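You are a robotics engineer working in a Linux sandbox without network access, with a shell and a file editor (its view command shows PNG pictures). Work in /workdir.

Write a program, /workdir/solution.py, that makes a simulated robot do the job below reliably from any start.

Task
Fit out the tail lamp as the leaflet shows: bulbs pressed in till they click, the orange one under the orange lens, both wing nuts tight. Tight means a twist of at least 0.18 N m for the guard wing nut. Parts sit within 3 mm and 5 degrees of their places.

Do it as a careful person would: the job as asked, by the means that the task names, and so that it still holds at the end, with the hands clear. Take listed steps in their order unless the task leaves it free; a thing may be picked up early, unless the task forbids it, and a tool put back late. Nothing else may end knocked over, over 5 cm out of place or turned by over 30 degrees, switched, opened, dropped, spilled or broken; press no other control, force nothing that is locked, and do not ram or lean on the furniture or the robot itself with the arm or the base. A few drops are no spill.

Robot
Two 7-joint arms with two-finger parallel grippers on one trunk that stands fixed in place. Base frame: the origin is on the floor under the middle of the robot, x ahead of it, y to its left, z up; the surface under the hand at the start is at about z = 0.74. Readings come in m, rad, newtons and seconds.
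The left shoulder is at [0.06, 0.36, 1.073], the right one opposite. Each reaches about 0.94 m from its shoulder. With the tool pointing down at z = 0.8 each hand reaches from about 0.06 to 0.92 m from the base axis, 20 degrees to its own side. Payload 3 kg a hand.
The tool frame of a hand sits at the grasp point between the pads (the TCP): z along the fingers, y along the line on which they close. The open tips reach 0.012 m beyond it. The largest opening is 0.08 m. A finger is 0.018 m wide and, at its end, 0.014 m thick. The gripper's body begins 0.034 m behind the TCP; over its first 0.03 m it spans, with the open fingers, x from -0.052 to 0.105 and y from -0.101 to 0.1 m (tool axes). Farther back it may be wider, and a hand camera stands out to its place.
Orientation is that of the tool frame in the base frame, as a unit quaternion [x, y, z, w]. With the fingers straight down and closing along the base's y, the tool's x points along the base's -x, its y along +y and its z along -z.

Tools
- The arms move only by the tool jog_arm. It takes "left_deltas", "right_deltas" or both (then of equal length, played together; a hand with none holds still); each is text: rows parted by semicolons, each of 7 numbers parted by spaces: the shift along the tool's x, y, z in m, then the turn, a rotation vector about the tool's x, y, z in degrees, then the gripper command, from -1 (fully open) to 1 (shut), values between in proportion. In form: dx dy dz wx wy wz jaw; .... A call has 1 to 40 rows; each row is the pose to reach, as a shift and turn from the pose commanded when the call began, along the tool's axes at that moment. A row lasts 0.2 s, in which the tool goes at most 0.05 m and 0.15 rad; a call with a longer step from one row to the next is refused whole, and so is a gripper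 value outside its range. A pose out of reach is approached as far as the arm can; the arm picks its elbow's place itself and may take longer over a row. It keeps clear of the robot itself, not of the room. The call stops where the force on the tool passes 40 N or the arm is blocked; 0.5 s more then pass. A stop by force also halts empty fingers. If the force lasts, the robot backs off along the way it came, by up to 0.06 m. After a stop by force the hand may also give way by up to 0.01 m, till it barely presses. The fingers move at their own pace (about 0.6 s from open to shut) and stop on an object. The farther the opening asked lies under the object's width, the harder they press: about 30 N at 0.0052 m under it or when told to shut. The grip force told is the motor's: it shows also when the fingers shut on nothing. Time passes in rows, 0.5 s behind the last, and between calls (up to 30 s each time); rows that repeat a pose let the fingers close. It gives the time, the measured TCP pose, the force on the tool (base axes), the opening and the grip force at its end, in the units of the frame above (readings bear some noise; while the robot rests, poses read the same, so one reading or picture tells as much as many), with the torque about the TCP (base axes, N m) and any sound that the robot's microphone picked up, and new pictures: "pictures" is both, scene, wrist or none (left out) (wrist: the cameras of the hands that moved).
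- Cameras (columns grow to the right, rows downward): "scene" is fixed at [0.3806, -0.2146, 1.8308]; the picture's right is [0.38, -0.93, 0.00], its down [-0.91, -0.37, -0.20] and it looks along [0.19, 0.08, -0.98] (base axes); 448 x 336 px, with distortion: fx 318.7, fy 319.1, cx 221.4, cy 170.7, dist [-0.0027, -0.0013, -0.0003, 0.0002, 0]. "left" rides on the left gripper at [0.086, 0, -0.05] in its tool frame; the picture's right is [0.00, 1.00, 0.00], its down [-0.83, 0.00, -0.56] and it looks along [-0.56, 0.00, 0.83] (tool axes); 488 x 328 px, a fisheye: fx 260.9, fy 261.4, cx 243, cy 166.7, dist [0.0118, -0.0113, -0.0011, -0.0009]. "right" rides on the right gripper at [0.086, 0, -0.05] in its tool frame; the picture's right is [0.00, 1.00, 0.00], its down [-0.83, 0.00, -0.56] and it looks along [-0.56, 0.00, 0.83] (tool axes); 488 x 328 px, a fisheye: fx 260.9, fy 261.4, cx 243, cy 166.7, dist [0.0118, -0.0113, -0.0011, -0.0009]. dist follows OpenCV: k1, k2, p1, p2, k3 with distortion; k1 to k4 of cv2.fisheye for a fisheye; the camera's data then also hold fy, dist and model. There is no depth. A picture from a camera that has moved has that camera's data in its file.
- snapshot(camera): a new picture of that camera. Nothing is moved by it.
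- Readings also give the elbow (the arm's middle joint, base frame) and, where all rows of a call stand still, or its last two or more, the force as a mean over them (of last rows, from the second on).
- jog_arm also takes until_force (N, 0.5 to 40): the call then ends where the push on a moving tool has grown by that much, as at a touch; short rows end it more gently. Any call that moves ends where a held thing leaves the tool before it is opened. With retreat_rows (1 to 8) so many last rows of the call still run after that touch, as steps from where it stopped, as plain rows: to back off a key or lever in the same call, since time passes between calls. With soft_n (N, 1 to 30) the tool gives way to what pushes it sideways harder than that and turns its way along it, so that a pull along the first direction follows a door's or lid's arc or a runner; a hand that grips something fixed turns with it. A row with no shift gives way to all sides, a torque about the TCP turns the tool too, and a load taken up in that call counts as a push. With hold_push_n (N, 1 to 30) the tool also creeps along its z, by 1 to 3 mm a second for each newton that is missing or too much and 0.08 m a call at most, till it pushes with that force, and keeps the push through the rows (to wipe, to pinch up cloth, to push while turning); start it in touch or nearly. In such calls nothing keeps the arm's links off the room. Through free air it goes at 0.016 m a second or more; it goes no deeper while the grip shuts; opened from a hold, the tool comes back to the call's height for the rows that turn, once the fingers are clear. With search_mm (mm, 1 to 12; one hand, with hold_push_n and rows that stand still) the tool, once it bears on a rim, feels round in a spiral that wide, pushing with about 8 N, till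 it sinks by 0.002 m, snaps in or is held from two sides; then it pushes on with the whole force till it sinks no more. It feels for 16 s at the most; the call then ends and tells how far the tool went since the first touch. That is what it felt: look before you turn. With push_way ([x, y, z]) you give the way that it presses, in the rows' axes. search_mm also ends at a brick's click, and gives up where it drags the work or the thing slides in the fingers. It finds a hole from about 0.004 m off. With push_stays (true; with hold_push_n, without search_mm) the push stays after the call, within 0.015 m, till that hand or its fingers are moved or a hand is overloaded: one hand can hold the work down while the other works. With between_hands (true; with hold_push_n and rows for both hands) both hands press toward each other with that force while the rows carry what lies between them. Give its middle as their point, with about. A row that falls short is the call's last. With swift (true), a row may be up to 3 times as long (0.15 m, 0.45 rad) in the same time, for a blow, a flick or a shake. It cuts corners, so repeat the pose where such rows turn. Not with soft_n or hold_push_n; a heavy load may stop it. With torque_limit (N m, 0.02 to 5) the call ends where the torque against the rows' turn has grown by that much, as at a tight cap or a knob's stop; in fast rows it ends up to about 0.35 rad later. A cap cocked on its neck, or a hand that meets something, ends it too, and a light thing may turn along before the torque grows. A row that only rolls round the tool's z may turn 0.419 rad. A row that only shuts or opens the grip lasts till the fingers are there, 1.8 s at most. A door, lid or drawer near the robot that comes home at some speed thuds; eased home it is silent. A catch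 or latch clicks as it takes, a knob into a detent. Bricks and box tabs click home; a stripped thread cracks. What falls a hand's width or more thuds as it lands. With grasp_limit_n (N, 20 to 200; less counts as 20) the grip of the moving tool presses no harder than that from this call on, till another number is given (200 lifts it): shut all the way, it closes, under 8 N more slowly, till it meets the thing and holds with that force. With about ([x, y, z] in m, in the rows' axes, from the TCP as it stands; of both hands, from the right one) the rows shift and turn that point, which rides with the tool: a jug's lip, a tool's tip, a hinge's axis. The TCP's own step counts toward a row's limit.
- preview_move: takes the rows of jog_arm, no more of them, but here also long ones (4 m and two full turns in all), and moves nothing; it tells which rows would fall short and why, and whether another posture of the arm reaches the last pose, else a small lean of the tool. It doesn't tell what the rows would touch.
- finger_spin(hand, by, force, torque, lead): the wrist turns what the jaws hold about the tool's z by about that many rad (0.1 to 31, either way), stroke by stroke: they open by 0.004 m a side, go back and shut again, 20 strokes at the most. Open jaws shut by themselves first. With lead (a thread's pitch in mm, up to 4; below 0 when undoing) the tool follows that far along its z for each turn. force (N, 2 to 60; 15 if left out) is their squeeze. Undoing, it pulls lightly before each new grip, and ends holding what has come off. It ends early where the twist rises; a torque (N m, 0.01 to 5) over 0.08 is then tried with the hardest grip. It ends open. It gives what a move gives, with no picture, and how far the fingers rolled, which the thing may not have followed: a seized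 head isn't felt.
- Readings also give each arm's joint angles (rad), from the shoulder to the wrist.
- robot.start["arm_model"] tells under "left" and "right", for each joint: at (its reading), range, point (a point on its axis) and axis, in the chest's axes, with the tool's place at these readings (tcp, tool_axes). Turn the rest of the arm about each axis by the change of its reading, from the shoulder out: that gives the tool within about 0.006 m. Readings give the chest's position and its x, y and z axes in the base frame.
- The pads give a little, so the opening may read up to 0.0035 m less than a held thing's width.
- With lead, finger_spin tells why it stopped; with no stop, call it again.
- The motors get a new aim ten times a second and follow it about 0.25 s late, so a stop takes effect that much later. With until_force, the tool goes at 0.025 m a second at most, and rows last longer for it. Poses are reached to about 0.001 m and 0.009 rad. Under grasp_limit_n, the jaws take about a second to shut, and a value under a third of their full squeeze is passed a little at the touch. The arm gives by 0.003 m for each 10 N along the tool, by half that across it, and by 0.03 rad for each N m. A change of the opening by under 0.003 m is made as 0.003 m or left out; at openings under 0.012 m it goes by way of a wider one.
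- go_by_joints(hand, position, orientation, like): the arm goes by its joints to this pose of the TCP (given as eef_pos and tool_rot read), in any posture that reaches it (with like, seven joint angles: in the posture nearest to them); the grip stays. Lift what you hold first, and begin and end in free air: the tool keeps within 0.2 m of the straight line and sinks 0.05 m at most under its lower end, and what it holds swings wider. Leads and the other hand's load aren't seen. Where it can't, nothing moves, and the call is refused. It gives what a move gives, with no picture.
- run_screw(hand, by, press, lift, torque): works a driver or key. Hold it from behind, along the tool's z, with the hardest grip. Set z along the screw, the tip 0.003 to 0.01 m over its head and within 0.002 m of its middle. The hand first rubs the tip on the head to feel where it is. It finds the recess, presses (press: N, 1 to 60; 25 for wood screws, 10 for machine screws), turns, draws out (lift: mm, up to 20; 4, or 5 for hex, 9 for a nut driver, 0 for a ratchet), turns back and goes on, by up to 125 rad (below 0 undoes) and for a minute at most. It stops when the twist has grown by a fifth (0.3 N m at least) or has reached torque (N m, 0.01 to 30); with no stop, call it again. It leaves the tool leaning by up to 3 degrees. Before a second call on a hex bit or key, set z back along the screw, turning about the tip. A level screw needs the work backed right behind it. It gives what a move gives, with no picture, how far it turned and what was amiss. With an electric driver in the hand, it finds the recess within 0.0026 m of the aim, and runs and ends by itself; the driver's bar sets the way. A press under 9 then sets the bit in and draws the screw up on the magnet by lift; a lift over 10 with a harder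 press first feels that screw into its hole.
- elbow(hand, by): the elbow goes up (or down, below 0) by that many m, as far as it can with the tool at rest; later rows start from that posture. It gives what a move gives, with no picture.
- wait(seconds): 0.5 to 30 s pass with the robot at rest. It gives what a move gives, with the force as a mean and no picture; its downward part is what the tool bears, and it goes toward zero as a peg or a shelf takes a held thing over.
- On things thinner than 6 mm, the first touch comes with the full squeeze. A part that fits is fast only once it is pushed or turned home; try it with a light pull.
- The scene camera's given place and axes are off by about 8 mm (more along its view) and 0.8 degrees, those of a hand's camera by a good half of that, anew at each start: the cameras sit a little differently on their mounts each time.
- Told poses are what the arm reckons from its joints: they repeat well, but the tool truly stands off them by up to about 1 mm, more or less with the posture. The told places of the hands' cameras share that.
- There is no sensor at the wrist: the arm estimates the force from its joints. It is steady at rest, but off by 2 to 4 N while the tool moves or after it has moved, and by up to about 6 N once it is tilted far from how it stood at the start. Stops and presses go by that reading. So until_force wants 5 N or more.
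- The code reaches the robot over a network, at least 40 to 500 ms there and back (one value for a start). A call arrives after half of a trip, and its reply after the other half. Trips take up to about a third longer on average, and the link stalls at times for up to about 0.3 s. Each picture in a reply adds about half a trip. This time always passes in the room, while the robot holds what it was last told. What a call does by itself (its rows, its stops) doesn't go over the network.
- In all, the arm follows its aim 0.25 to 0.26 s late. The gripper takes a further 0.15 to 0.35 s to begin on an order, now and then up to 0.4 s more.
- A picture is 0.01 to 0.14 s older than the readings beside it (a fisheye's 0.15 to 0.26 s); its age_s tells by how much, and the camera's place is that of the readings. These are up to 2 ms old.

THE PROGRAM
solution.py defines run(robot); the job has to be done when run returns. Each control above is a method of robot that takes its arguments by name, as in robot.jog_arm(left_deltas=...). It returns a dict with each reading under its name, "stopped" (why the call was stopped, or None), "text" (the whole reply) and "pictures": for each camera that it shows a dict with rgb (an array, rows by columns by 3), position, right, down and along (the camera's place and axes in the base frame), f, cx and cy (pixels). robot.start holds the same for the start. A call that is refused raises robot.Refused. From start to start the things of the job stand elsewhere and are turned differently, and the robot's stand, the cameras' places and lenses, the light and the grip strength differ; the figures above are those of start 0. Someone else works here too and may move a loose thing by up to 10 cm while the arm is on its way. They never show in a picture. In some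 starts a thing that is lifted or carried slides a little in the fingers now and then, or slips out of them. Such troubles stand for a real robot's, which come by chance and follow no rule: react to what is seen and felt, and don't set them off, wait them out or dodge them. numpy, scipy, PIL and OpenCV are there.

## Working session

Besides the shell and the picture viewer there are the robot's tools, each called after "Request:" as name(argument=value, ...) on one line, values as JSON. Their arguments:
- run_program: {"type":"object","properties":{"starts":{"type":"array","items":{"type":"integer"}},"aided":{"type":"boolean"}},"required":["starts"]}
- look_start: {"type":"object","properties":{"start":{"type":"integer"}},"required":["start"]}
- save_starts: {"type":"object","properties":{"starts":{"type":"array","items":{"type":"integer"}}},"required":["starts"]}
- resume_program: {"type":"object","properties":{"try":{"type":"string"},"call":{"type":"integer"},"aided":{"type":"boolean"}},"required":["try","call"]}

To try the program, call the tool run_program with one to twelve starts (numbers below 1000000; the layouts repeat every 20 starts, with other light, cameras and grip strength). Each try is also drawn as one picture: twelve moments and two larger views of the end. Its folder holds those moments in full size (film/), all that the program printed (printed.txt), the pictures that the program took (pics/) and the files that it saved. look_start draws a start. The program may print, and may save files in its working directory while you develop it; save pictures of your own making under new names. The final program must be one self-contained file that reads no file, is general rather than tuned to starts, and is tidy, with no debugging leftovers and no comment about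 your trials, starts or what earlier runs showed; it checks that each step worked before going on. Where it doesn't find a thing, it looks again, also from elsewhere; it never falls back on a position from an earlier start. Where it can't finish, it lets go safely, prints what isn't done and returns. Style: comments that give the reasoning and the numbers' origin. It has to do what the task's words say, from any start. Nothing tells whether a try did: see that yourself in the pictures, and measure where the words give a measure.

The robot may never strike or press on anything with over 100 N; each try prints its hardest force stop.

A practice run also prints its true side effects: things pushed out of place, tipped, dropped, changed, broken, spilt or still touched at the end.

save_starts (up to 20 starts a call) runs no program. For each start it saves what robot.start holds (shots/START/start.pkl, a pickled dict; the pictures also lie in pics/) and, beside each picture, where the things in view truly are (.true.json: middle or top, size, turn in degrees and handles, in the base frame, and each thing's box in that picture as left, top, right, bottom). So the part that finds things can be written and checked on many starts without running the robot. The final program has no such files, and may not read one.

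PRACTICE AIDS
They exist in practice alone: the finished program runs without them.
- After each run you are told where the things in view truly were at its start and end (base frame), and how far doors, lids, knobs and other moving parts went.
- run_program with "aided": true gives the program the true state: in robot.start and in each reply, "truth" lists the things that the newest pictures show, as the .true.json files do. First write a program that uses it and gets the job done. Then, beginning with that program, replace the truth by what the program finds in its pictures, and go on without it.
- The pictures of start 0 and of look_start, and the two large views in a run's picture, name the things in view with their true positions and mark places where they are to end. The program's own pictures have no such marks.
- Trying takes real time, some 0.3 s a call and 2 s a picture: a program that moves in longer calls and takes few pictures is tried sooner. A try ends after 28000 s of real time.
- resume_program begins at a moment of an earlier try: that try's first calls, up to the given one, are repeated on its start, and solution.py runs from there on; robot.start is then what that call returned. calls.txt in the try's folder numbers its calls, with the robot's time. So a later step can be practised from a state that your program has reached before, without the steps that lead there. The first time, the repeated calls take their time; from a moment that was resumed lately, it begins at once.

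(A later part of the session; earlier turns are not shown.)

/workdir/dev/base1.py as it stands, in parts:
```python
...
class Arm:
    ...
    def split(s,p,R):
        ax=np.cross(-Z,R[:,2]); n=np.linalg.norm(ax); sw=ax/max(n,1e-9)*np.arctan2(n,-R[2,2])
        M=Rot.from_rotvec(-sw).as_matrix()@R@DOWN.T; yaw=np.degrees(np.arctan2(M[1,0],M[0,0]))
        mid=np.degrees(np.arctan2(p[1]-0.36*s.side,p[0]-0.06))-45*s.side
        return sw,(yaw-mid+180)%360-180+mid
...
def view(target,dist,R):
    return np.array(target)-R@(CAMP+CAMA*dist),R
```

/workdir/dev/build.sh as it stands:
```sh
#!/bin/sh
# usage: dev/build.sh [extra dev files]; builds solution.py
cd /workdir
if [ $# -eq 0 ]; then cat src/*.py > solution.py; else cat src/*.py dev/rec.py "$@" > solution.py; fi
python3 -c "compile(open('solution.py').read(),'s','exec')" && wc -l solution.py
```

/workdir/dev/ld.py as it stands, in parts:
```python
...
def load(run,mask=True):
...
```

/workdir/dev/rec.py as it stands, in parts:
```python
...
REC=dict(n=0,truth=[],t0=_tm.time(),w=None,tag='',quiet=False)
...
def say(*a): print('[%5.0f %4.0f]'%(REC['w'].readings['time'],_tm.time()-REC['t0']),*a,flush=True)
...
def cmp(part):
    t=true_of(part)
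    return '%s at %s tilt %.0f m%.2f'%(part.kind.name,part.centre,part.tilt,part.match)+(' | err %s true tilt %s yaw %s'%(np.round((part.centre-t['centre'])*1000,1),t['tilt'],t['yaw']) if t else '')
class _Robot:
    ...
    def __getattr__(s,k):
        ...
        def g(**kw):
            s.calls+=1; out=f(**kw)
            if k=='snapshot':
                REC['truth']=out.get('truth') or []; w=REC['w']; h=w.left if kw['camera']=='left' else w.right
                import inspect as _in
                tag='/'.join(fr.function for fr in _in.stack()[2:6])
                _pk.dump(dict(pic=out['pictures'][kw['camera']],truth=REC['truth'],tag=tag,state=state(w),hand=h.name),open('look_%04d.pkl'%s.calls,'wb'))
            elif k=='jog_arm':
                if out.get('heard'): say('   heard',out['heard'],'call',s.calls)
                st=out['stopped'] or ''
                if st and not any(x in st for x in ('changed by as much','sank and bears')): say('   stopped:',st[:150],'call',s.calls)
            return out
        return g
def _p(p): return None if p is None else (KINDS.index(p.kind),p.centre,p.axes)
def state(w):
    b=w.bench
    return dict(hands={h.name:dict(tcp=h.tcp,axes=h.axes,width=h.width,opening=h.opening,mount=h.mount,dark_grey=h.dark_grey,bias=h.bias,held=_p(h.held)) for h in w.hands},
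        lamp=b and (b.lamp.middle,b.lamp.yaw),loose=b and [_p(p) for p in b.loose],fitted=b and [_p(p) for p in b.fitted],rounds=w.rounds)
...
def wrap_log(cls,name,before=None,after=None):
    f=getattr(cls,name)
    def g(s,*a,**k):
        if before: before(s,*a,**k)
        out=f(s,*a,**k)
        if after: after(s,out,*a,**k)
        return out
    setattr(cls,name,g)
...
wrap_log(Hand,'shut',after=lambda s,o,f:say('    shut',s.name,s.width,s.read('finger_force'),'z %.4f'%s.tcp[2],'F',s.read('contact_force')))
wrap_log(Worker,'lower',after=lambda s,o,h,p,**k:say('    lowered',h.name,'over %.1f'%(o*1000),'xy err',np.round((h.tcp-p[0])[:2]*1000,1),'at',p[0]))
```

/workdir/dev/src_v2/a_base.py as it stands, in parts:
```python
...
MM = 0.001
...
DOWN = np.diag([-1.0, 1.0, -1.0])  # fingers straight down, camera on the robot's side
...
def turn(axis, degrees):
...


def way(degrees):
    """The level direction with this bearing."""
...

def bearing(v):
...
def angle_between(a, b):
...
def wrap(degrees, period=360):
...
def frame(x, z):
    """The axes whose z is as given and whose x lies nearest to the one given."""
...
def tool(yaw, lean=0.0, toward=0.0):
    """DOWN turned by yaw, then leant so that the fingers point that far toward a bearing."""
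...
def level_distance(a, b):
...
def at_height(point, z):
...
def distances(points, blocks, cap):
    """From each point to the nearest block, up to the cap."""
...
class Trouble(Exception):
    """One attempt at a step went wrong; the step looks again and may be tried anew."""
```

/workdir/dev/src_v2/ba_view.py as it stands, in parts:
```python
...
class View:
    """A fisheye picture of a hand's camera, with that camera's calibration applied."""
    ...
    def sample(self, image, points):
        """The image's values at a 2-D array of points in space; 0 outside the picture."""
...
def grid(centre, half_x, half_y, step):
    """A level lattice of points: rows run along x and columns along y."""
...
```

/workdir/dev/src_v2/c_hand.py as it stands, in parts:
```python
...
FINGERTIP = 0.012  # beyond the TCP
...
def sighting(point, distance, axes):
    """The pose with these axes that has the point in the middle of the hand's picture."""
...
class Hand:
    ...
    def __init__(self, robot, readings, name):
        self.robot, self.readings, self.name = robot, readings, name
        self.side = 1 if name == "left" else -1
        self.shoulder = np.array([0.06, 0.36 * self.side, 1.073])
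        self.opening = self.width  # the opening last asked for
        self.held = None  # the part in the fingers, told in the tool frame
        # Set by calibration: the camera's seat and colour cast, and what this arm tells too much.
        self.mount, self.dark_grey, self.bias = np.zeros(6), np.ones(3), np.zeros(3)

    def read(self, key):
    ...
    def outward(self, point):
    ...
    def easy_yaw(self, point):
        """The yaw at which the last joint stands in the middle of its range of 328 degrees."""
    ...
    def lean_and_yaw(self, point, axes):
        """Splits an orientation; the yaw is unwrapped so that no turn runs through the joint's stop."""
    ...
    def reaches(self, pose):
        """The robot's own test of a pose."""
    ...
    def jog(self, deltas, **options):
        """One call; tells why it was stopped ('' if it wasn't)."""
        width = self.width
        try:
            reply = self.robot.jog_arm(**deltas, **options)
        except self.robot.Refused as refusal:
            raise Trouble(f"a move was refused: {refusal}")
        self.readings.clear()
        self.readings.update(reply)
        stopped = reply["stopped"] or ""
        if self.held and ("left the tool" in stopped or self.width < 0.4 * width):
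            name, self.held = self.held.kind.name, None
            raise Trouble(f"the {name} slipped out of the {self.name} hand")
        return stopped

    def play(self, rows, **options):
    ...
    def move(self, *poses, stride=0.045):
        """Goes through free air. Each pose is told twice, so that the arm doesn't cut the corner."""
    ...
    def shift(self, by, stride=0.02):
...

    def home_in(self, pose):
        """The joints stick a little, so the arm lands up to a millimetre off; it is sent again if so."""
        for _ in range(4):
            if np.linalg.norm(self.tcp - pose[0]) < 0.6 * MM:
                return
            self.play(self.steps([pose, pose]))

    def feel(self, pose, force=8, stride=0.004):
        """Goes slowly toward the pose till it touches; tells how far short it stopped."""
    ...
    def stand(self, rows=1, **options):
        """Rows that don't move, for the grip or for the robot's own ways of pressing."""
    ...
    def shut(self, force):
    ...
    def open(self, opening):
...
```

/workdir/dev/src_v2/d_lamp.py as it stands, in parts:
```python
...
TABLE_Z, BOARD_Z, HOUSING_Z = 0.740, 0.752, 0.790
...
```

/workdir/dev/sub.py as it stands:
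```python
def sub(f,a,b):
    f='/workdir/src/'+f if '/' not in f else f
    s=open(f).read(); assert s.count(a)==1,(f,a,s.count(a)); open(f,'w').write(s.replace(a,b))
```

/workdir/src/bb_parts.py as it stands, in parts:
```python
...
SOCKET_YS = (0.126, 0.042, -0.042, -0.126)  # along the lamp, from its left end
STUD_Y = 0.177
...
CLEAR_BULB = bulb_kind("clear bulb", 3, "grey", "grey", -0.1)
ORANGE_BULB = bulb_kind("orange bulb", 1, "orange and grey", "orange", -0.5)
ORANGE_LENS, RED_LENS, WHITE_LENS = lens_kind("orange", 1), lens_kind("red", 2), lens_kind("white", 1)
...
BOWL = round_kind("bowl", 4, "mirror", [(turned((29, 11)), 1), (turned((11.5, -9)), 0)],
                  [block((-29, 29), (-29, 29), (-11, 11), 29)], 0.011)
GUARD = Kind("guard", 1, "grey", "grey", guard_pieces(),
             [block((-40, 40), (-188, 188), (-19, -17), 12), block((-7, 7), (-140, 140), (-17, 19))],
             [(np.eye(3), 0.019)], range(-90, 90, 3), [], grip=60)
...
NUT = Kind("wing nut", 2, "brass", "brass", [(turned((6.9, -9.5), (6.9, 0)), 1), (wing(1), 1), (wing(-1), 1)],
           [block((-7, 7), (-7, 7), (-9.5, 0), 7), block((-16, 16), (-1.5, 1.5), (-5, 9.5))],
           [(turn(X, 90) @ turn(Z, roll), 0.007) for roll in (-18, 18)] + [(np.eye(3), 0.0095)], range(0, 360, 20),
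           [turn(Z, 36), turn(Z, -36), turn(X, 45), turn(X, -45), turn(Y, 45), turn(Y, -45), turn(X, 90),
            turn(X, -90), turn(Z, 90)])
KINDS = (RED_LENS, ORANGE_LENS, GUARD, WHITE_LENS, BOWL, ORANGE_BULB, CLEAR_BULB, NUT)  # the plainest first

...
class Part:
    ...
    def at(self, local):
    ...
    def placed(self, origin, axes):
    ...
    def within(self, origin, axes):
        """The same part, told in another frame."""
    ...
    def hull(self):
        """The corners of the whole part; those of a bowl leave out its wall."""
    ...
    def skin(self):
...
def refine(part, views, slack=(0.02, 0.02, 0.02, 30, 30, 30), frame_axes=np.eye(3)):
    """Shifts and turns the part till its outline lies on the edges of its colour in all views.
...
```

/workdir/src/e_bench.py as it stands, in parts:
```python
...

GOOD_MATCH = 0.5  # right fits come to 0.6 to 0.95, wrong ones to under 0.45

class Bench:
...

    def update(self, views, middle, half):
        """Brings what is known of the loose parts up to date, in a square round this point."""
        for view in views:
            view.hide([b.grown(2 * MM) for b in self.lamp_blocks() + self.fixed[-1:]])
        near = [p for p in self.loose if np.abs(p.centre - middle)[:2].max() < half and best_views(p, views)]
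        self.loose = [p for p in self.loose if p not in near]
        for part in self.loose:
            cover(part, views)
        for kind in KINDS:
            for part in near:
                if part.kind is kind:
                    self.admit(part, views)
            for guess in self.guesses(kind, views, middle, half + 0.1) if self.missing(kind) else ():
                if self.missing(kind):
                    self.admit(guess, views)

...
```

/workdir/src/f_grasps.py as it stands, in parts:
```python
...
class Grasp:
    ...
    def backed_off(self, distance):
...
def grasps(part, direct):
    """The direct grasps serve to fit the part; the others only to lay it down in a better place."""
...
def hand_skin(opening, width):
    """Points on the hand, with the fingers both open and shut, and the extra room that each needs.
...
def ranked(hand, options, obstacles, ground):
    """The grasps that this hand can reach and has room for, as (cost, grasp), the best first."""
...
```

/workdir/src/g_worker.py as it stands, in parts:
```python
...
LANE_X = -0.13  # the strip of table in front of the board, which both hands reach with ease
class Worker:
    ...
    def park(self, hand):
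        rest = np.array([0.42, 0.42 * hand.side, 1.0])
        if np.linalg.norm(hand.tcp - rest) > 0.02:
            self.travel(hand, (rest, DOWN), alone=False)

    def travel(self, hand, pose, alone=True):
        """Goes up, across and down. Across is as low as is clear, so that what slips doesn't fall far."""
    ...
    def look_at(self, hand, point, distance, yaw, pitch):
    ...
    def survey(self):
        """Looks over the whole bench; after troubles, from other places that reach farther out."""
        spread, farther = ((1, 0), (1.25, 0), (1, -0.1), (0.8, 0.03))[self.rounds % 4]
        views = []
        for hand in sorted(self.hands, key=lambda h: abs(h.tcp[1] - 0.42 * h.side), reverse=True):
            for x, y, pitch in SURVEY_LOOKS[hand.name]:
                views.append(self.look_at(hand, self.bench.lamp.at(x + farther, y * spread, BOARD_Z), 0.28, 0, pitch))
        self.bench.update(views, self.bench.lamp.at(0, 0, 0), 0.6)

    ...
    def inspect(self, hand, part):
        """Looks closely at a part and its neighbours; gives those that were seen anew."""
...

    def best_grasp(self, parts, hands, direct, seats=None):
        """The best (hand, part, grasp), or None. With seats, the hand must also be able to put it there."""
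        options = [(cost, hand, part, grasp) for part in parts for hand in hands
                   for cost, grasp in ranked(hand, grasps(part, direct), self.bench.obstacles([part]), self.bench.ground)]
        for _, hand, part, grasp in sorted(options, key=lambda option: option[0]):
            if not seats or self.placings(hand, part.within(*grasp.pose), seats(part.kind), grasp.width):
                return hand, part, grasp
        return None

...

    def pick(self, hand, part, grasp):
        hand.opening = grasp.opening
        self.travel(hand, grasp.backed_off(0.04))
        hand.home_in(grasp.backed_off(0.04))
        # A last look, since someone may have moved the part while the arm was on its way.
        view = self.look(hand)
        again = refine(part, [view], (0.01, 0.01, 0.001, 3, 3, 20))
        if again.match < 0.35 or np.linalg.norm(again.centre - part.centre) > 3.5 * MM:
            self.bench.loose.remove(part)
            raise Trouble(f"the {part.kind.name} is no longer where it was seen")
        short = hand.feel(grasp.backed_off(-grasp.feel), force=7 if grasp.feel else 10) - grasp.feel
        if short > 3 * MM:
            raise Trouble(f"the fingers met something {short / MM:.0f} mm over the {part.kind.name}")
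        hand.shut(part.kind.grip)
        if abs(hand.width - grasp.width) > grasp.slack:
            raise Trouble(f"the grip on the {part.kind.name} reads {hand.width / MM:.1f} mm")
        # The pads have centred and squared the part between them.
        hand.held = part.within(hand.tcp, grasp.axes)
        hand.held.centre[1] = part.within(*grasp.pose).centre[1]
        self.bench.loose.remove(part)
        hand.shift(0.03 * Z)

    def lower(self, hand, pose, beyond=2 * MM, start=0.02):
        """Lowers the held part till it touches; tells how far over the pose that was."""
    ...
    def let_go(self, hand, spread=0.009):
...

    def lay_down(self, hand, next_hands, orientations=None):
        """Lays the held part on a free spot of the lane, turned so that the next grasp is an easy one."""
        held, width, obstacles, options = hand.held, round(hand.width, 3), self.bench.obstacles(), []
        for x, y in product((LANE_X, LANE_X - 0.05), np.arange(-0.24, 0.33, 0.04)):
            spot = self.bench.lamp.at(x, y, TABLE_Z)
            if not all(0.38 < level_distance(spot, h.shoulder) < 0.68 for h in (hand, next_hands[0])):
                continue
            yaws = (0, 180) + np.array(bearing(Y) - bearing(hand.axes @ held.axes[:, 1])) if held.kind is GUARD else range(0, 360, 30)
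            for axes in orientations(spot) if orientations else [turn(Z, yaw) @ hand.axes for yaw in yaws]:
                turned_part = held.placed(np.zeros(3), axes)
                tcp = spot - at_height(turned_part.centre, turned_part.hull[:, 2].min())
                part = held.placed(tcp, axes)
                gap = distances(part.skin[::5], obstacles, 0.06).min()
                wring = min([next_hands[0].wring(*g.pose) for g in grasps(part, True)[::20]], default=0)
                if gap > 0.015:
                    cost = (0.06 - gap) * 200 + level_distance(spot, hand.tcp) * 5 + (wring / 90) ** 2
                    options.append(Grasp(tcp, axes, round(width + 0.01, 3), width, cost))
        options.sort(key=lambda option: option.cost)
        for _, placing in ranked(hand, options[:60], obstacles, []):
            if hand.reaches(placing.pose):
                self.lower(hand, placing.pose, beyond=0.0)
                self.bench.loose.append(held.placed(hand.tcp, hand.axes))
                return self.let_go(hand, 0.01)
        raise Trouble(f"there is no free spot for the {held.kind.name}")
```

```bash
cd /workdir && python3 - <<'EOF'
exec(open('dev/sub.py').read())
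f='e_bench.py'
sub(f,"GOOD_MATCH =","""# Where each kind belongs: its places along the lamp, as the leaflet shows them, and the height of its middle.
SEATS = {ORANGE_BULB: (SOCKET_YS[:1], 0.787), CLEAR_BULB: (SOCKET_YS[1:], 0.787), BOWL: (SOCKET_YS, 0.773),
         ORANGE_LENS: (SOCKET_YS[:1], 0.801), RED_LENS: (SOCKET_YS[1:3], 0.801), WHITE_LENS: (SOCKET_YS[3:], 0.801),
         GUARD: ((0,), 0.814), NUT: ((STUD_Y, -STUD_Y), 0.807)}

GOOD_MATCH =""")
sub(f,"""    def update(self, views""","""    def seat(self, kind):
        \"\"\"The next part of this kind as it is to sit. The sockets' slots run along the lamp.\"\"\"
        ys, z = SEATS[kind]
        free = [place for place in (self.lamp.at(0, y, z) for y in ys)
                if not any(p.kind is kind and level_distance(p.centre, place) < 0.02 for p in self.fitted)]
        return Part(kind, free[0], self.lamp.axes @ turn(Z, 90 if kind in BULBS else 0))

    def update(self, views""")
sub('bb_parts.py',"KINDS = (RED_LENS","BULBS, LENSES = (ORANGE_BULB, CLEAR_BULB), (ORANGE_LENS, RED_LENS, WHITE_LENS)\nKINDS = (RED_LENS")
f='c_hand.py'
sub(f,"""        self.held = None  # the part in the fingers, told in the tool frame
""","""        self.held = None  # the part in the fingers, told in the tool frame
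        self.heard = ""  # the sounds during this hand's moves
""")
sub(f,"""        stopped = reply["stopped"] or ""
""","""        self.heard += str(reply.get("heard") or "")
        stopped = reply["stopped"] or ""
""")
sub(f,"""    def home_in(self""","""    def roll(self, point, axes, degrees, swing=22.0, **options):
        \"\"\"From this pose, turns about the tool's z alone, which may go faster than other turns.\"\"\"
        angles = np.linspace(0, degrees, int(np.ceil(abs(degrees) / swing)) + 1)[1:]
        rows = self.steps([(point, axes)], 0.007) + [(point, axes @ turn(Z, angle)) for angle in angles]
        return self.play(rows, **options)

    def home_in(self""")
f='g_worker.py'
sub(f,"""        rest = np.array([0.42, 0.42 * hand.side, 1.0])
""","""        rest = np.array([0.42, 0.41 * hand.side + (self.bench.lamp.middle[1] if self.bench else 0), 1.0])
""")
sub(f,"""key=lambda h: abs(h.tcp[1] - 0.42 * h.side), reverse=True)""","""key=lambda h: abs(h.tcp[1] - self.bench.lamp.middle[1]))""")
s=open('src/g_worker.py').read()
a=s.index("    def best_grasp"); b=s.index("    def pick(")
s=s[:a]+'''    def placing(self, hand, held, width):
        """The hand's best pose for setting the held part on its seat; None if it can't.

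        A bulb first only meets its socket. The fingers don't fit into the well beside a bowl, so
        that is let go with their tips 2 mm over the housing.
        """
        seat, options = self.bench.seat(held.kind), []
        over = 0.0096 if held.kind in BULBS else 0.016 if held.kind is BOWL else 0.0
        for yaw in range(0, 360, 15 if held.kind in (BOWL, *LENSES) else 180):
            axes = turn(Z, yaw) @ seat.axes @ held.axes.T
            tcp = seat.centre + over * Z - axes @ held.centre
            cost = angle_between(axes[:, 0], hand.axes[:, 0]) / 180
            options.append(Grasp(tcp, axes, round(width + 0.009, 3), round(width, 3), cost))
        return next((g for _, g in ranked(hand, options, self.bench.obstacles(), self.bench.ground)), None)

    def plans(self, parts, hands):
        """Ways to go on, the best first, as (direct, hand, part, grasp).

        Either a part is taken so that one of these hands can fit it, or it is first moved to a
        better place, or else a neighbour is moved out of its way.
        """
        neighbours = [p for p in self.bench.loose
                      if p not in parts and any(distances(q.skin, p.blocks, 0.05).min() < 0.03 for q in parts)]
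        for direct, candidates, takers in ((True, parts, hands), (False, parts, self.hands), (False, neighbours, self.hands)):
            options = []
            for part, hand in product(candidates, takers):
                across = max(0, hand.side * (self.bench.lamp.middle[1] - part.centre[1])) / 0.1
                good = ranked(hand, grasps(part, direct), self.bench.obstacles([part]), self.bench.ground)
                options += [(cost + across, hand, part, grasp) for cost, grasp in good[:8]]
            for _, hand, part, grasp in sorted(options, key=lambda option: option[0]):
                needs_seat = direct and part.kind not in (*BULBS, NUT)
                if not needs_seat or self.placing(hand, part.within(*grasp.pose), grasp.width):
                    yield direct, hand, part, grasp

    def fetch(self, kinds, hands):
        """Takes up a part so that one of these hands can fit it, and gives that hand.

        The easiest part goes first, which makes room round the others. A hand takes only what its
        own camera has seen from close by.
        """
        inspected = {}
        for _ in range(16):
            if not any(p.kind in kinds for p in self.bench.loose):
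                self.survey()
            parts = [p for p in self.bench.loose if p.kind in kinds]
            if not parts:
                raise Trouble(f"no {kinds[0].name} is in sight")
            for direct, hand, part, grasp in self.plans(parts, hands):
                if inspected.get(part) is not hand or hand.reaches(grasp.pose):
                    break
            else:
                part = next((p for p in parts if p not in inspected), None)
                if part is None:
                    raise Trouble(f"there is no room to take the {parts[0].kind.name}")
                hand = self.left if part.centre[1] > 0 else self.right
            if inspected.get(part) is not hand:
                inspected.update({p: hand for p in self.inspect(hand, part)})
                continue
            self.pick(hand, part, grasp)
            if direct:
                return hand
            self.lay_down(hand, hands[0] if len(hands) == 1 else hand)
            inspected = {}
        raise Trouble(f"the {kinds[0].name} could not be brought to lie well")

'''+s[b:]
a=s.index("    def lay_down")
s=s[:a]+'''    def lay_down(self, hand, next_hand, lean=0):
        """Lays the held part on a free spot of the lane, turned so that the next grasp is an easy one.

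        With a lean, the fingers point that far outward, with the camera above them.
        """
        held, width, obstacles, options = hand.held, round(hand.width, 3), self.bench.obstacles(), []
        fingers, extra = hand_skin(round(width + 0.01, 3), width)
        for x, y in product((LANE_X, LANE_X - 0.05), np.arange(-0.24, 0.33, 0.04)):
            spot = self.bench.lamp.at(x, y, TABLE_Z)
            if not all(0.38 < level_distance(spot, h.shoulder) < 0.68 for h in (hand, next_hand)):
                continue
            if lean:
                bearings = hand.outward(spot) + np.array([0, -20]) * hand.side
                choices = [tool(b + 180, lean, b) for b in bearings]
            elif held.kind is GUARD:
                choices = [turn(Z, b - bearing(hand.axes @ held.axes[:, 1])) @ hand.axes for b in (90, -90)]
            else:
                choices = [turn(Z, yaw) @ hand.axes for yaw in range(0, 360, 30)]
            for axes in choices:
                hanging = held.placed(np.zeros(3), axes)
                lowest = min(hanging.hull[:, 2].min(), (fingers @ axes[2] - extra).min())
                part = held.placed(spot - at_height(hanging.centre, lowest), axes)
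                gap = distances(part.skin[::5], obstacles, 0.06).min()
                wring = min([next_hand.wring(*g.pose) for g in grasps(part, True)[::20]], default=0)
                if gap > 0.015:
                    cost = (0.06 - gap) * 200 + level_distance(spot, hand.tcp) * 5 + (wring / 90) ** 2
                    options.append(Grasp(part.centre - hanging.centre, axes, round(width + 0.01, 3), width, cost))
        options.sort(key=lambda option: option.cost)
        for _, placing in ranked(hand, options[:60], obstacles, []):
            if hand.reaches(placing.pose):
                self.lower(hand, placing.pose, beyond=0.0)
                self.bench.loose.append(held.placed(hand.tcp, hand.axes))
                return self.let_go(hand, 0.01)
        raise Trouble(f"there is no free spot for the {held.kind.name}")


'''
open('src/g_worker.py','w').write(s)
EOF
cat > src/h_steps.py <<'EOF'
# ------------------------------------------------------------------------------------------------
# The steps of the leaflet
# ------------------------------------------------------------------------------------------------

# A lying bulb can't be taken by its dome, so it is handed over, with the hands meeting in a V.
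GIVING = frame(np.array([0, 1, -1]), np.array([0, -1, -1]))
TAKING = frame(np.array([0, -1, -1]), np.array([0, 1, -1]))
DOME_GRIP = 0.0165  # from the bulb's middle to the TCP of the hand that plugs it in
BLADE_TIP = DOME_GRIP + 0.023

SPANNER = 0.009  # fingers this far apart pass the stud and push a nut's wings round
SPANNER_PLAY = 18  # degrees that the fingers turn before they meet the wings
NUT_GRIP = 0.013  # from the nut's middle up to the TCP


def find_blade(view, tcp, axes):
    """The tip of a held bulb's blade, seen end-on: a light bar, 15 by 3.4 mm, before the darker collar.

    Gives the contrast for each turn (0 to 178 degrees) and where in the tool frame it is best.
    """
    step = 0.25 * MM
    plane = grid(BLADE_TIP * Z, 0.018, 0.018, step)
    light = np.log(view.sample(view.rgb.mean(2), tcp + plane @ axes.T) + 4)
    u, v = np.mgrid[-40:41, -40:41] * step / MM
    contrasts, places = [], []
    for angle in np.radians(np.arange(0, 180, 2)):
        along, across = u * np.cos(angle) + v * np.sin(angle), v * np.cos(angle) - u * np.sin(angle)

        def mean(at_along, at_across, half_along, half_across):
            patch = np.clip(0.5 + 4 * np.minimum(half_along - abs(along - at_along), half_across - abs(across - at_across)), 0, 1)
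            return cv2.filter2D(light, -1, patch / patch.sum())[40:-40, 40:-40]

        bar = mean(0, 0, 7.2, 1.5)
        flanks = np.maximum(mean(0, 2.7, 6.5, 0.8), mean(0, -2.7, 6.5, 0.8))
        ends = np.maximum(mean(8.1, 0, 0.5, 1.5), mean(-8.1, 0, 0.5, 1.5))
        contrast = bar - 0.75 * flanks - 0.25 * ends
        contrasts.append(contrast.max())
        places.append(plane[40:-40, 40:-40][np.unravel_index(contrast.argmax(), contrast.shape)])
    return np.array(contrasts), np.array(places)


class Fitter(Worker):
    def fit_bulb(self):
        self.fetch(BULBS, [self.left])
        self.hand_over()
        for _ in range(3):
            self.measure_blade()
            if self.plug_in():
                return
        raise Trouble("the bulb would not go into its socket")

    def meeting_place(self):
        """Over the lane, and high enough for the left camera to get under the bulb."""
        return np.array([self.bench.lamp.at(LANE_X + 0.02, 0, 0)[0], 0.0, 0.96])

    def hand_over(self):
        left, right = self.hands
        self.travel(left, (self.meeting_place(), GIVING))
        left.home_in((self.meeting_place(), GIVING))
        bulb = left.held.placed(left.tcp, left.axes)
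        grasp = Grasp(bulb.at(DOME_GRIP * Z), TAKING, 0.036, 0.019)
        right.opening = grasp.opening
        right.move(grasp.backed_off(0.13), grasp.backed_off(0.035))
        right.home_in(grasp.backed_off(0.035))
        if right.feel(grasp.pose, stride=0.005) > 3 * MM:
            raise Trouble("the hands met before the bulb could be handed over")
        right.shut(40)
        if abs(right.width - grasp.width) > grasp.slack:
            raise Trouble(f"the right hand's grip on the bulb reads {right.width / MM:.1f} mm")
        right.held = Part(bulb.kind, DOME_GRIP * Z, turn(X, 180))
        left.open(0.05)
        left.shift(GIVING @ [0.03, 0, -0.03])

    def measure_blade(self):
        """Finds how the blade stands in the right hand.

        The two pictures are half a turn of that hand apart, so that the errors of the other arm
        and its camera cancel.
        """
        left, right = self.hands
        tcp = self.meeting_place() - 0.02 * TAKING[:, 2]
        end_on = sighting(tcp + BLADE_TIP * TAKING[:, 2], 0.085, turn(X, -56) @ GIVING)
        aside = end_on[0] + [0, 0.08, 0.02], end_on[1]
        if np.linalg.norm(right.tcp - tcp) > 0.02:
            self.travel(right, (tcp, TAKING))
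            left.move(aside)
        right.move((tcp, TAKING))
        left.opening = 0.08
        left.move(end_on)
        found = []
        for start, by in ((0, -90), (-90, 180)):
            right.roll(tcp, TAKING @ turn(Z, start), by)
            right.stand()
            found.append(find_blade(left.look(), right.tcp, right.axes))
        left.move(aside)
        best = np.argmax(found[0][0] + found[1][0])
        tip = (found[0][1][best] + found[1][1][best]) / 2
        right.held = Part(right.held.kind, tip - 0.023 * Z, turn(Z, 2 * best) @ turn(X, 180))
        return found

    def plug_in(self):
        """Tells whether the bulb clicked home; if its blade missed the slot, it is still held."""
        hand = self.right
        seat, placing = self.bench.seat(hand.held.kind), self.placing(hand, hand.held, hand.width)
        if not placing:
            raise Trouble("the hand has no room at the socket")
        hand.heard = ""
        self.lower(hand, placing.pose, beyond=0.006)
        hand.stand(10, hold_push_n=15, search_mm=3)
        if "snap" not in hand.heard and hand.tcp[2] > placing.tcp[2] - 2 * MM:
            hand.shift(0.04 * Z)
            return False
        if "snap" not in hand.heard:
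            hand.stand(10, hold_push_n=30)
        self.let_go(hand, 0.007)
        self.bench.fitted.append(seat)
        if "snap" not in hand.heard:
            self.press_home(hand, seat)
        return True

    def press_home(self, hand, seat):
        """Presses on the dome with the shut fingers, as hard as the robot may."""
        on_top = seat.at((0.023 + FINGERTIP) * Z), tool(hand.easy_yaw(seat.centre))
        hand.shut(25)
        self.lower(hand, on_top, beyond=0.0)
        hand.feel((on_top[0] - 0.02 * Z, on_top[1]), force=36, stride=0.001)
        proud = hand.tcp[2] - on_top[0][2]
        hand.shift(0.04 * Z)
        if "snap" not in hand.heard and abs(proud) > 1.5 * MM:
            self.bench.fitted.remove(seat)
            raise Trouble(f"the {seat.kind.name} did not click home")

    def check_hold(self, hand):
        """Looks at the held part, which may have slid between the pads or turned about their axis."""
        part = hand.held.placed(hand.tcp, hand.axes)
        seen = refine(part, [self.look(hand)], (0.008, 0.0003, 0.008, 0.5, 15, 0.5), hand.axes)
        if seen.match > GOOD_MATCH:
            hand.held = seen.within(hand.tcp, hand.axes)
        return seen

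    def set_in(self, kinds):
        """Fits a bowl, a lens or the guard, none of which needs force."""
        hand = self.fetch(kinds, self.hands)
        seat = self.bench.seat(hand.held.kind)
        for look in (True, False):
            placing = self.placing(hand, hand.held, hand.width)
            if not placing:
                raise Trouble(f"the hand has no room to set the {seat.kind.name} in")
            if look:
                self.travel(hand, (placing.tcp + 0.04 * Z, placing.axes))
                self.check_hold(hand)
        start = 0.025 if seat.kind is GUARD else 0.015  # the guard meets the studs 17 mm over its seat
        proud = self.lower(hand, placing.pose, 0.0 if seat.kind is BOWL else 2 * MM, start)
        for _ in range(3):
            if proud > 2.5 * MM:
                hand.stand(3, hold_push_n=6, search_mm=3)
                proud = hand.tcp[2] - placing.tcp[2]
        if proud > 2.5 * MM:
            raise Trouble(f"the {seat.kind.name} stays {proud / MM:.0f} mm over its seat")
        self.let_go(hand)
        self.confirm(hand, seat)

    def confirm(self, hand, seat):
        seen = refine(seat, [self.look(hand)], (0.005, 0.005, 0.005, 10, 10, 3))
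        self.bench.fitted.append(seat)
        return seen

    def start_nut(self):
        """Sets a nut on its stud and gives it the first half turn."""
        seat = self.bench.seat(NUT)
        hand = self.nut_hand(seat)
        for _ in range(5):
            stands = any(p.kind is NUT and p.tilt < 15 for p in self.bench.loose)
            holder = self.fetch((NUT,), [hand] if stands else self.hands)
            upright = holder.held.axes[2, 2] < -0.9
            if upright and holder is hand:
                break
            # At 52 degrees the hand just clears the table, and the nut tips onto its base when let go.
            self.lay_down(holder, hand, 0 if upright else 52)
        else:
            raise Trouble("the wing nut would not stand up")
        axes = tool(hand.easy_yaw(seat.centre) + 90)
        on_tip = seat.at(0.0145 * Z)
        self.travel(hand, (on_tip + 0.04 * Z, axes))
        self.check_hold(hand)
        tcp = on_tip - axes @ hand.held.centre
        self.lower(hand, (tcp, axes), beyond=0.006, start=0.01)
        for _ in range(3):
            hand.stand(3, hold_push_n=6, search_mm=2.5)
            sunk = tcp[2] - hand.tcp[2]
            if sunk > 0.006:
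                break
        if not 0.006 < sunk < 0.012:  # it slides 8.5 mm down the stud before its thread meets
            raise Trouble("the wing nut did not go onto its stud")
        hand.roll(hand.tcp, axes, 180, swing=15, hold_push_n=5)
        nut = hand.held.placed(hand.tcp, hand.axes)
        hand.open(SPANNER)
        hand.shift(0.02 * Z)
        self.bench.fitted.append(Part(NUT, at_height(seat.centre, nut.centre[2]), nut.axes))

    def nut_hand(self, nut):
        return self.left if nut.centre[1] > self.bench.lamp.middle[1] else self.right

    def tighten_nut(self):
        """Turns the nut last started, half a turn to a stroke, with the open fingers as a spanner.

        The thread's pitch is 1 mm. The nut first meets the guard about 65 degrees before the whole
        lamp would turn with it, so near there the strokes are cut into thirds of that.
        """
        nut = self.bench.fitted[-1]
        hand, seat_z = self.nut_hand(nut), SEATS[NUT][1]
        easy = hand.easy_yaw(nut.centre)
        first = tool(easy + 99 + wrap(bearing(nut.axes[:, 0]) - easy - 99, 180) * 1)
        hand.opening = SPANNER
        self.travel(hand, (nut.centre + (NUT_GRIP + 0.012) * Z, hand.axes))
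        for _ in range(20):
            point = nut.centre + NUT_GRIP * Z
            turned_by = hand.lean_and_yaw(point, hand.axes)[1] - hand.lean_and_yaw(point, first)[1]
            hand.roll(point + 0.012 * Z, hand.axes, turned_by)
            if hand.feel((point, first), force=10) > 3 * MM:
                raise Trouble("the fingers did not get down beside the nut's wings")
            stops = np.linspace(0, 180 + SPANNER_PLAY, 2 if nut.centre[2] - seat_z > 2 * MM else 7)
            for start, end in zip(stops, stops[1:]):
                hand.roll(point, first @ turn(Z, start), end - start)
                if hand.read("finger_force") > 4:
                    return self.finish_nut(hand, point, first @ turn(Z, end))
            hand.roll(point, first @ turn(Z, stops[-1]), -SPANNER_PLAY)
            nut.centre[2] = max(nut.centre[2] - 0.5 * MM, seat_z)
        raise Trouble("the wing nut does not get tight")

    def finish_nut(self, hand, point, axes):
        """The wings pry the fingers apart with a lever of 18 mm, so 18 N in the grip is over 0.3 N m."""
        for _ in range(10):
            if hand.read("finger_force") >= 18:
                break
            hand.roll(point, axes, 4)
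            hand.stand()
            axes = axes @ turn(Z, 4)
        tight = hand.read("finger_force") >= 14
        hand.roll(point, axes, -SPANNER_PLAY - 4)
        hand.shift(0.03 * Z)
        if not tight:
            raise Trouble("the wing nut does not get tight")

    def recover(self):
        """Frees both hands after a trouble, and looks at the bench anew."""
        self.rounds += 1
        for hand in sorted(self.hands, key=lambda h: h.held is not None):
            if hand.held:
                hand.shift(0.03 * Z)
                self.lay_down(hand, hand, 45 if hand.held.kind in BULBS and abs(hand.held.axes[2, 2]) > 0.7 else 0)
            elif hand.tcp[2] < 0.99:
                self.let_go(hand)
        if self.bench:
            self.survey()

    def attempt(self, step, *arguments):
        for last in (False, False, False, True):
            try:
                return step(*arguments)
            except Trouble as trouble:
                print(f"Trouble: {trouble}.")
                self.recover()
                if last:
                    raise


EOF
cat > src/z_run.py <<'EOF'
def run(robot):
    fitter = Fitter(robot)
    steps = [("finding the lamp", fitter.find_lamp), ("finding the parts", fitter.survey)]
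    steps += [(f"bulb {n}", fitter.fit_bulb) for n in (1, 2, 3, 4)]
    steps += [(f"bowl {n}", fitter.set_in, (BOWL,)) for n in (1, 2, 3, 4)]
    steps += [(f"lens {n}", fitter.set_in, LENSES) for n in (1, 2, 3, 4)]
    steps += [("guard", fitter.set_in, (GUARD,))]
    for side in ("left", "right"):
        steps += [(f"starting the {side} nut", fitter.start_nut), (f"tightening the {side} nut", fitter.tighten_nut)]
    try:
        while steps:
            fitter.attempt(*steps[0][1:])
            steps.pop(0)
        for hand in fitter.hands:
            fitter.park(hand)
        print("The lamp is fitted out.")
    except Trouble as trouble:
        print(f"Stopped, since {trouble}. Not done: {', '.join(step[0] for step in steps)}.")
EOF
python3 - <<'EOF'
exec(open('/workdir/dev/sub.py').read())
f='/workdir/dev/rec.py'
sub(f,"""wrap_log(Worker,'lower',after=lambda s,o,h,p,**k:""","""wrap_log(Worker,'lower',after=lambda s,o,h,p,*a,**k:""")
sub(f,"""            elif k=='jog_arm':
""","""            elif k=='jog_arm':
                w=REC['w']
                if w.bench:
                    g=out['right_elbow'][1]-w.bench.lamp.middle[1]
                    if g<REC.get('elbow',-0.42)-0.005: REC['elbow']=g; say('   elbow y rel %.3f'%g,'call',s.calls)
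""")
open(f,'a').write('''
def calls(): return REC['robot'].calls
def _save(s,name): _pk.dump(state(s),open('state_%04d.pkl'%calls(),'wb')); say('==',name,'call',calls())
wrap_log(Fitter,'attempt',before=lambda s,st,*a:_save(s,st.__name__+' '+' '.join(k.name for x in a for k in x[:1])))
wrap_log(Fitter,'recover',before=lambda s:say('RECOVER call',calls()))
def _blade(s,f):
    b=np.argmax(f[0][0]+f[1][0]); say('    blade',2*b,[(int(2*x[0].argmax()),round(float(x[0].max()),2),np.round(x[1][b][:2]*1000,1).tolist()) for x in f],cmp(s.right.held.placed(s.right.tcp,s.right.axes)).split('|')[-1])
wrap_log(Fitter,'measure_blade',after=_blade)
def _hold(s,h): REC['prior']=h.held
wrap_log(Fitter,'check_hold',before=_hold,after=lambda s,o,h:say('    hold moved',np.round((o.within(h.tcp,h.axes).centre-REC['prior'].centre)*1000,1),'%.1f deg'%angle_between(o.within(h.tcp,h.axes).axes[:,2],REC['prior'].axes[:,2]),cmp(o)))
wrap_log(Fitter,'confirm',after=lambda s,o,h,seat:say('    confirm off',np.round((o.centre-seat.centre)*1000,1),cmp(o)))
wrap_log(Hand,'stand',after=lambda s,o,*a,**k:k.get('hold_push_n') and say('    push',k,'tcp',s.tcp,'F',s.read('contact_force'),'w',s.width))
wrap_log(Fitter,'finish_nut',before=lambda s,h,p,a:say('    finish at z',h.tcp[2],'ff',h.read('finger_force'),'w',h.width,'Tz',h.read('wrist_torque')[2]))
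def _roll(s,o,p,a,d,*x,**k):
    if s.opening==SPANNER and d>0: say('      roll %.0f z %.4f ff %s w %s Tz %s'%(d,s.tcp[2],s.read('finger_force'),s.width,s.read('wrist_torque')[2]))
wrap_log(Hand,'roll',after=_roll)
''')
EOF
cat > dev/full.py <<'EOF'
EOF
cat > dev/bulbs.py <<'EOF'
def run(robot):
    w=Fitter(robot); w.attempt(w.find_lamp); w.attempt(w.survey)
    for n in range(4): w.attempt(w.fit_bulb)
    w.look_at(w.right,w.bench.lamp.at(0,0,0.79),0.25,0,20); say('END',[cmp(p) for p in w.bench.fitted])
EOF
dev/build.sh dev/bulbs.py; cat > t10.py <<'EOF'
exec(open('dev/ld.py').read())
e=pickle.load(open('runs/006_start0/15.pkl','rb')); v=View(e['pic'],np.zeros(6),np.ones(3),np.zeros(3))
t=time.time(); c,p=find_blade(v,np.array(e['last']['right_eef_pos']),Rotation.from_quat(e['last']['right_tool_rot']).as_matrix()); print(time.time()-t,c.round(2),2*c.argmax(),p[c.argmax()]*1000)
EOF
python3 t10.py
```

```text
1592 solution.py
0.7579331398010254 [0.17 0.18 0.19 0.2  0.22 0.24 0.26 0.26 0.26 0.26 0.26 0.25 0.25 0.25 0.24 0.27 0.3  0.31 0.33 0.35 0.36 0.37 0.37 0.36 0.35 0.34 0.33 0.32 0.32 0.31 0.31 0.33 0.34 0.34 0.34 0.35 0.39 0.41 0.44
 0.46 0.49 0.51 0.53 0.54 0.55 0.57 0.58 0.59 0.58 0.58 0.54 0.51 0.48 0.44 0.42 0.38 0.35 0.32 0.3  0.26 0.21 0.17 0.15 0.14 0.16 0.19 0.21 0.22 0.24 0.26 0.27 0.28 0.28 0.29 0.3  0.3  0.28 0.25
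 0.22 0.23 0.22 0.22 0.21 0.19 0.16 0.17 0.19 0.19 0.2  0.18] 94 [-5.75  0.75 39.5 ]
```

```bash
cd /workdir && cat > dev/e2.py <<'EOF'
def run(robot):
    w=Fitter(robot); w.attempt(w.find_lamp); w.attempt(w.survey); R=w.right
    def one():
        w.fetch(BULBS,[w.left]); w.hand_over(); w.measure_blade()
        w.travel(R,(at_height(w.meeting_place(),0.85),DOWN)); w.look(R); say('   truth',cmp(R.held.placed(R.tcp,R.axes)),R.tcp)
        w.lay_down(R,R,45); p=w.bench.loose.pop(); w.bench.fitted.append(Part(p.kind,at_height(p.centre,0.75),turn(Y,90))); w.look(R); say('   lies',cmp(p))
    for n in range(2): w.attempt(one)
EOF
dev/build.sh dev/e2.py
```

```text
1595 solution.py
```

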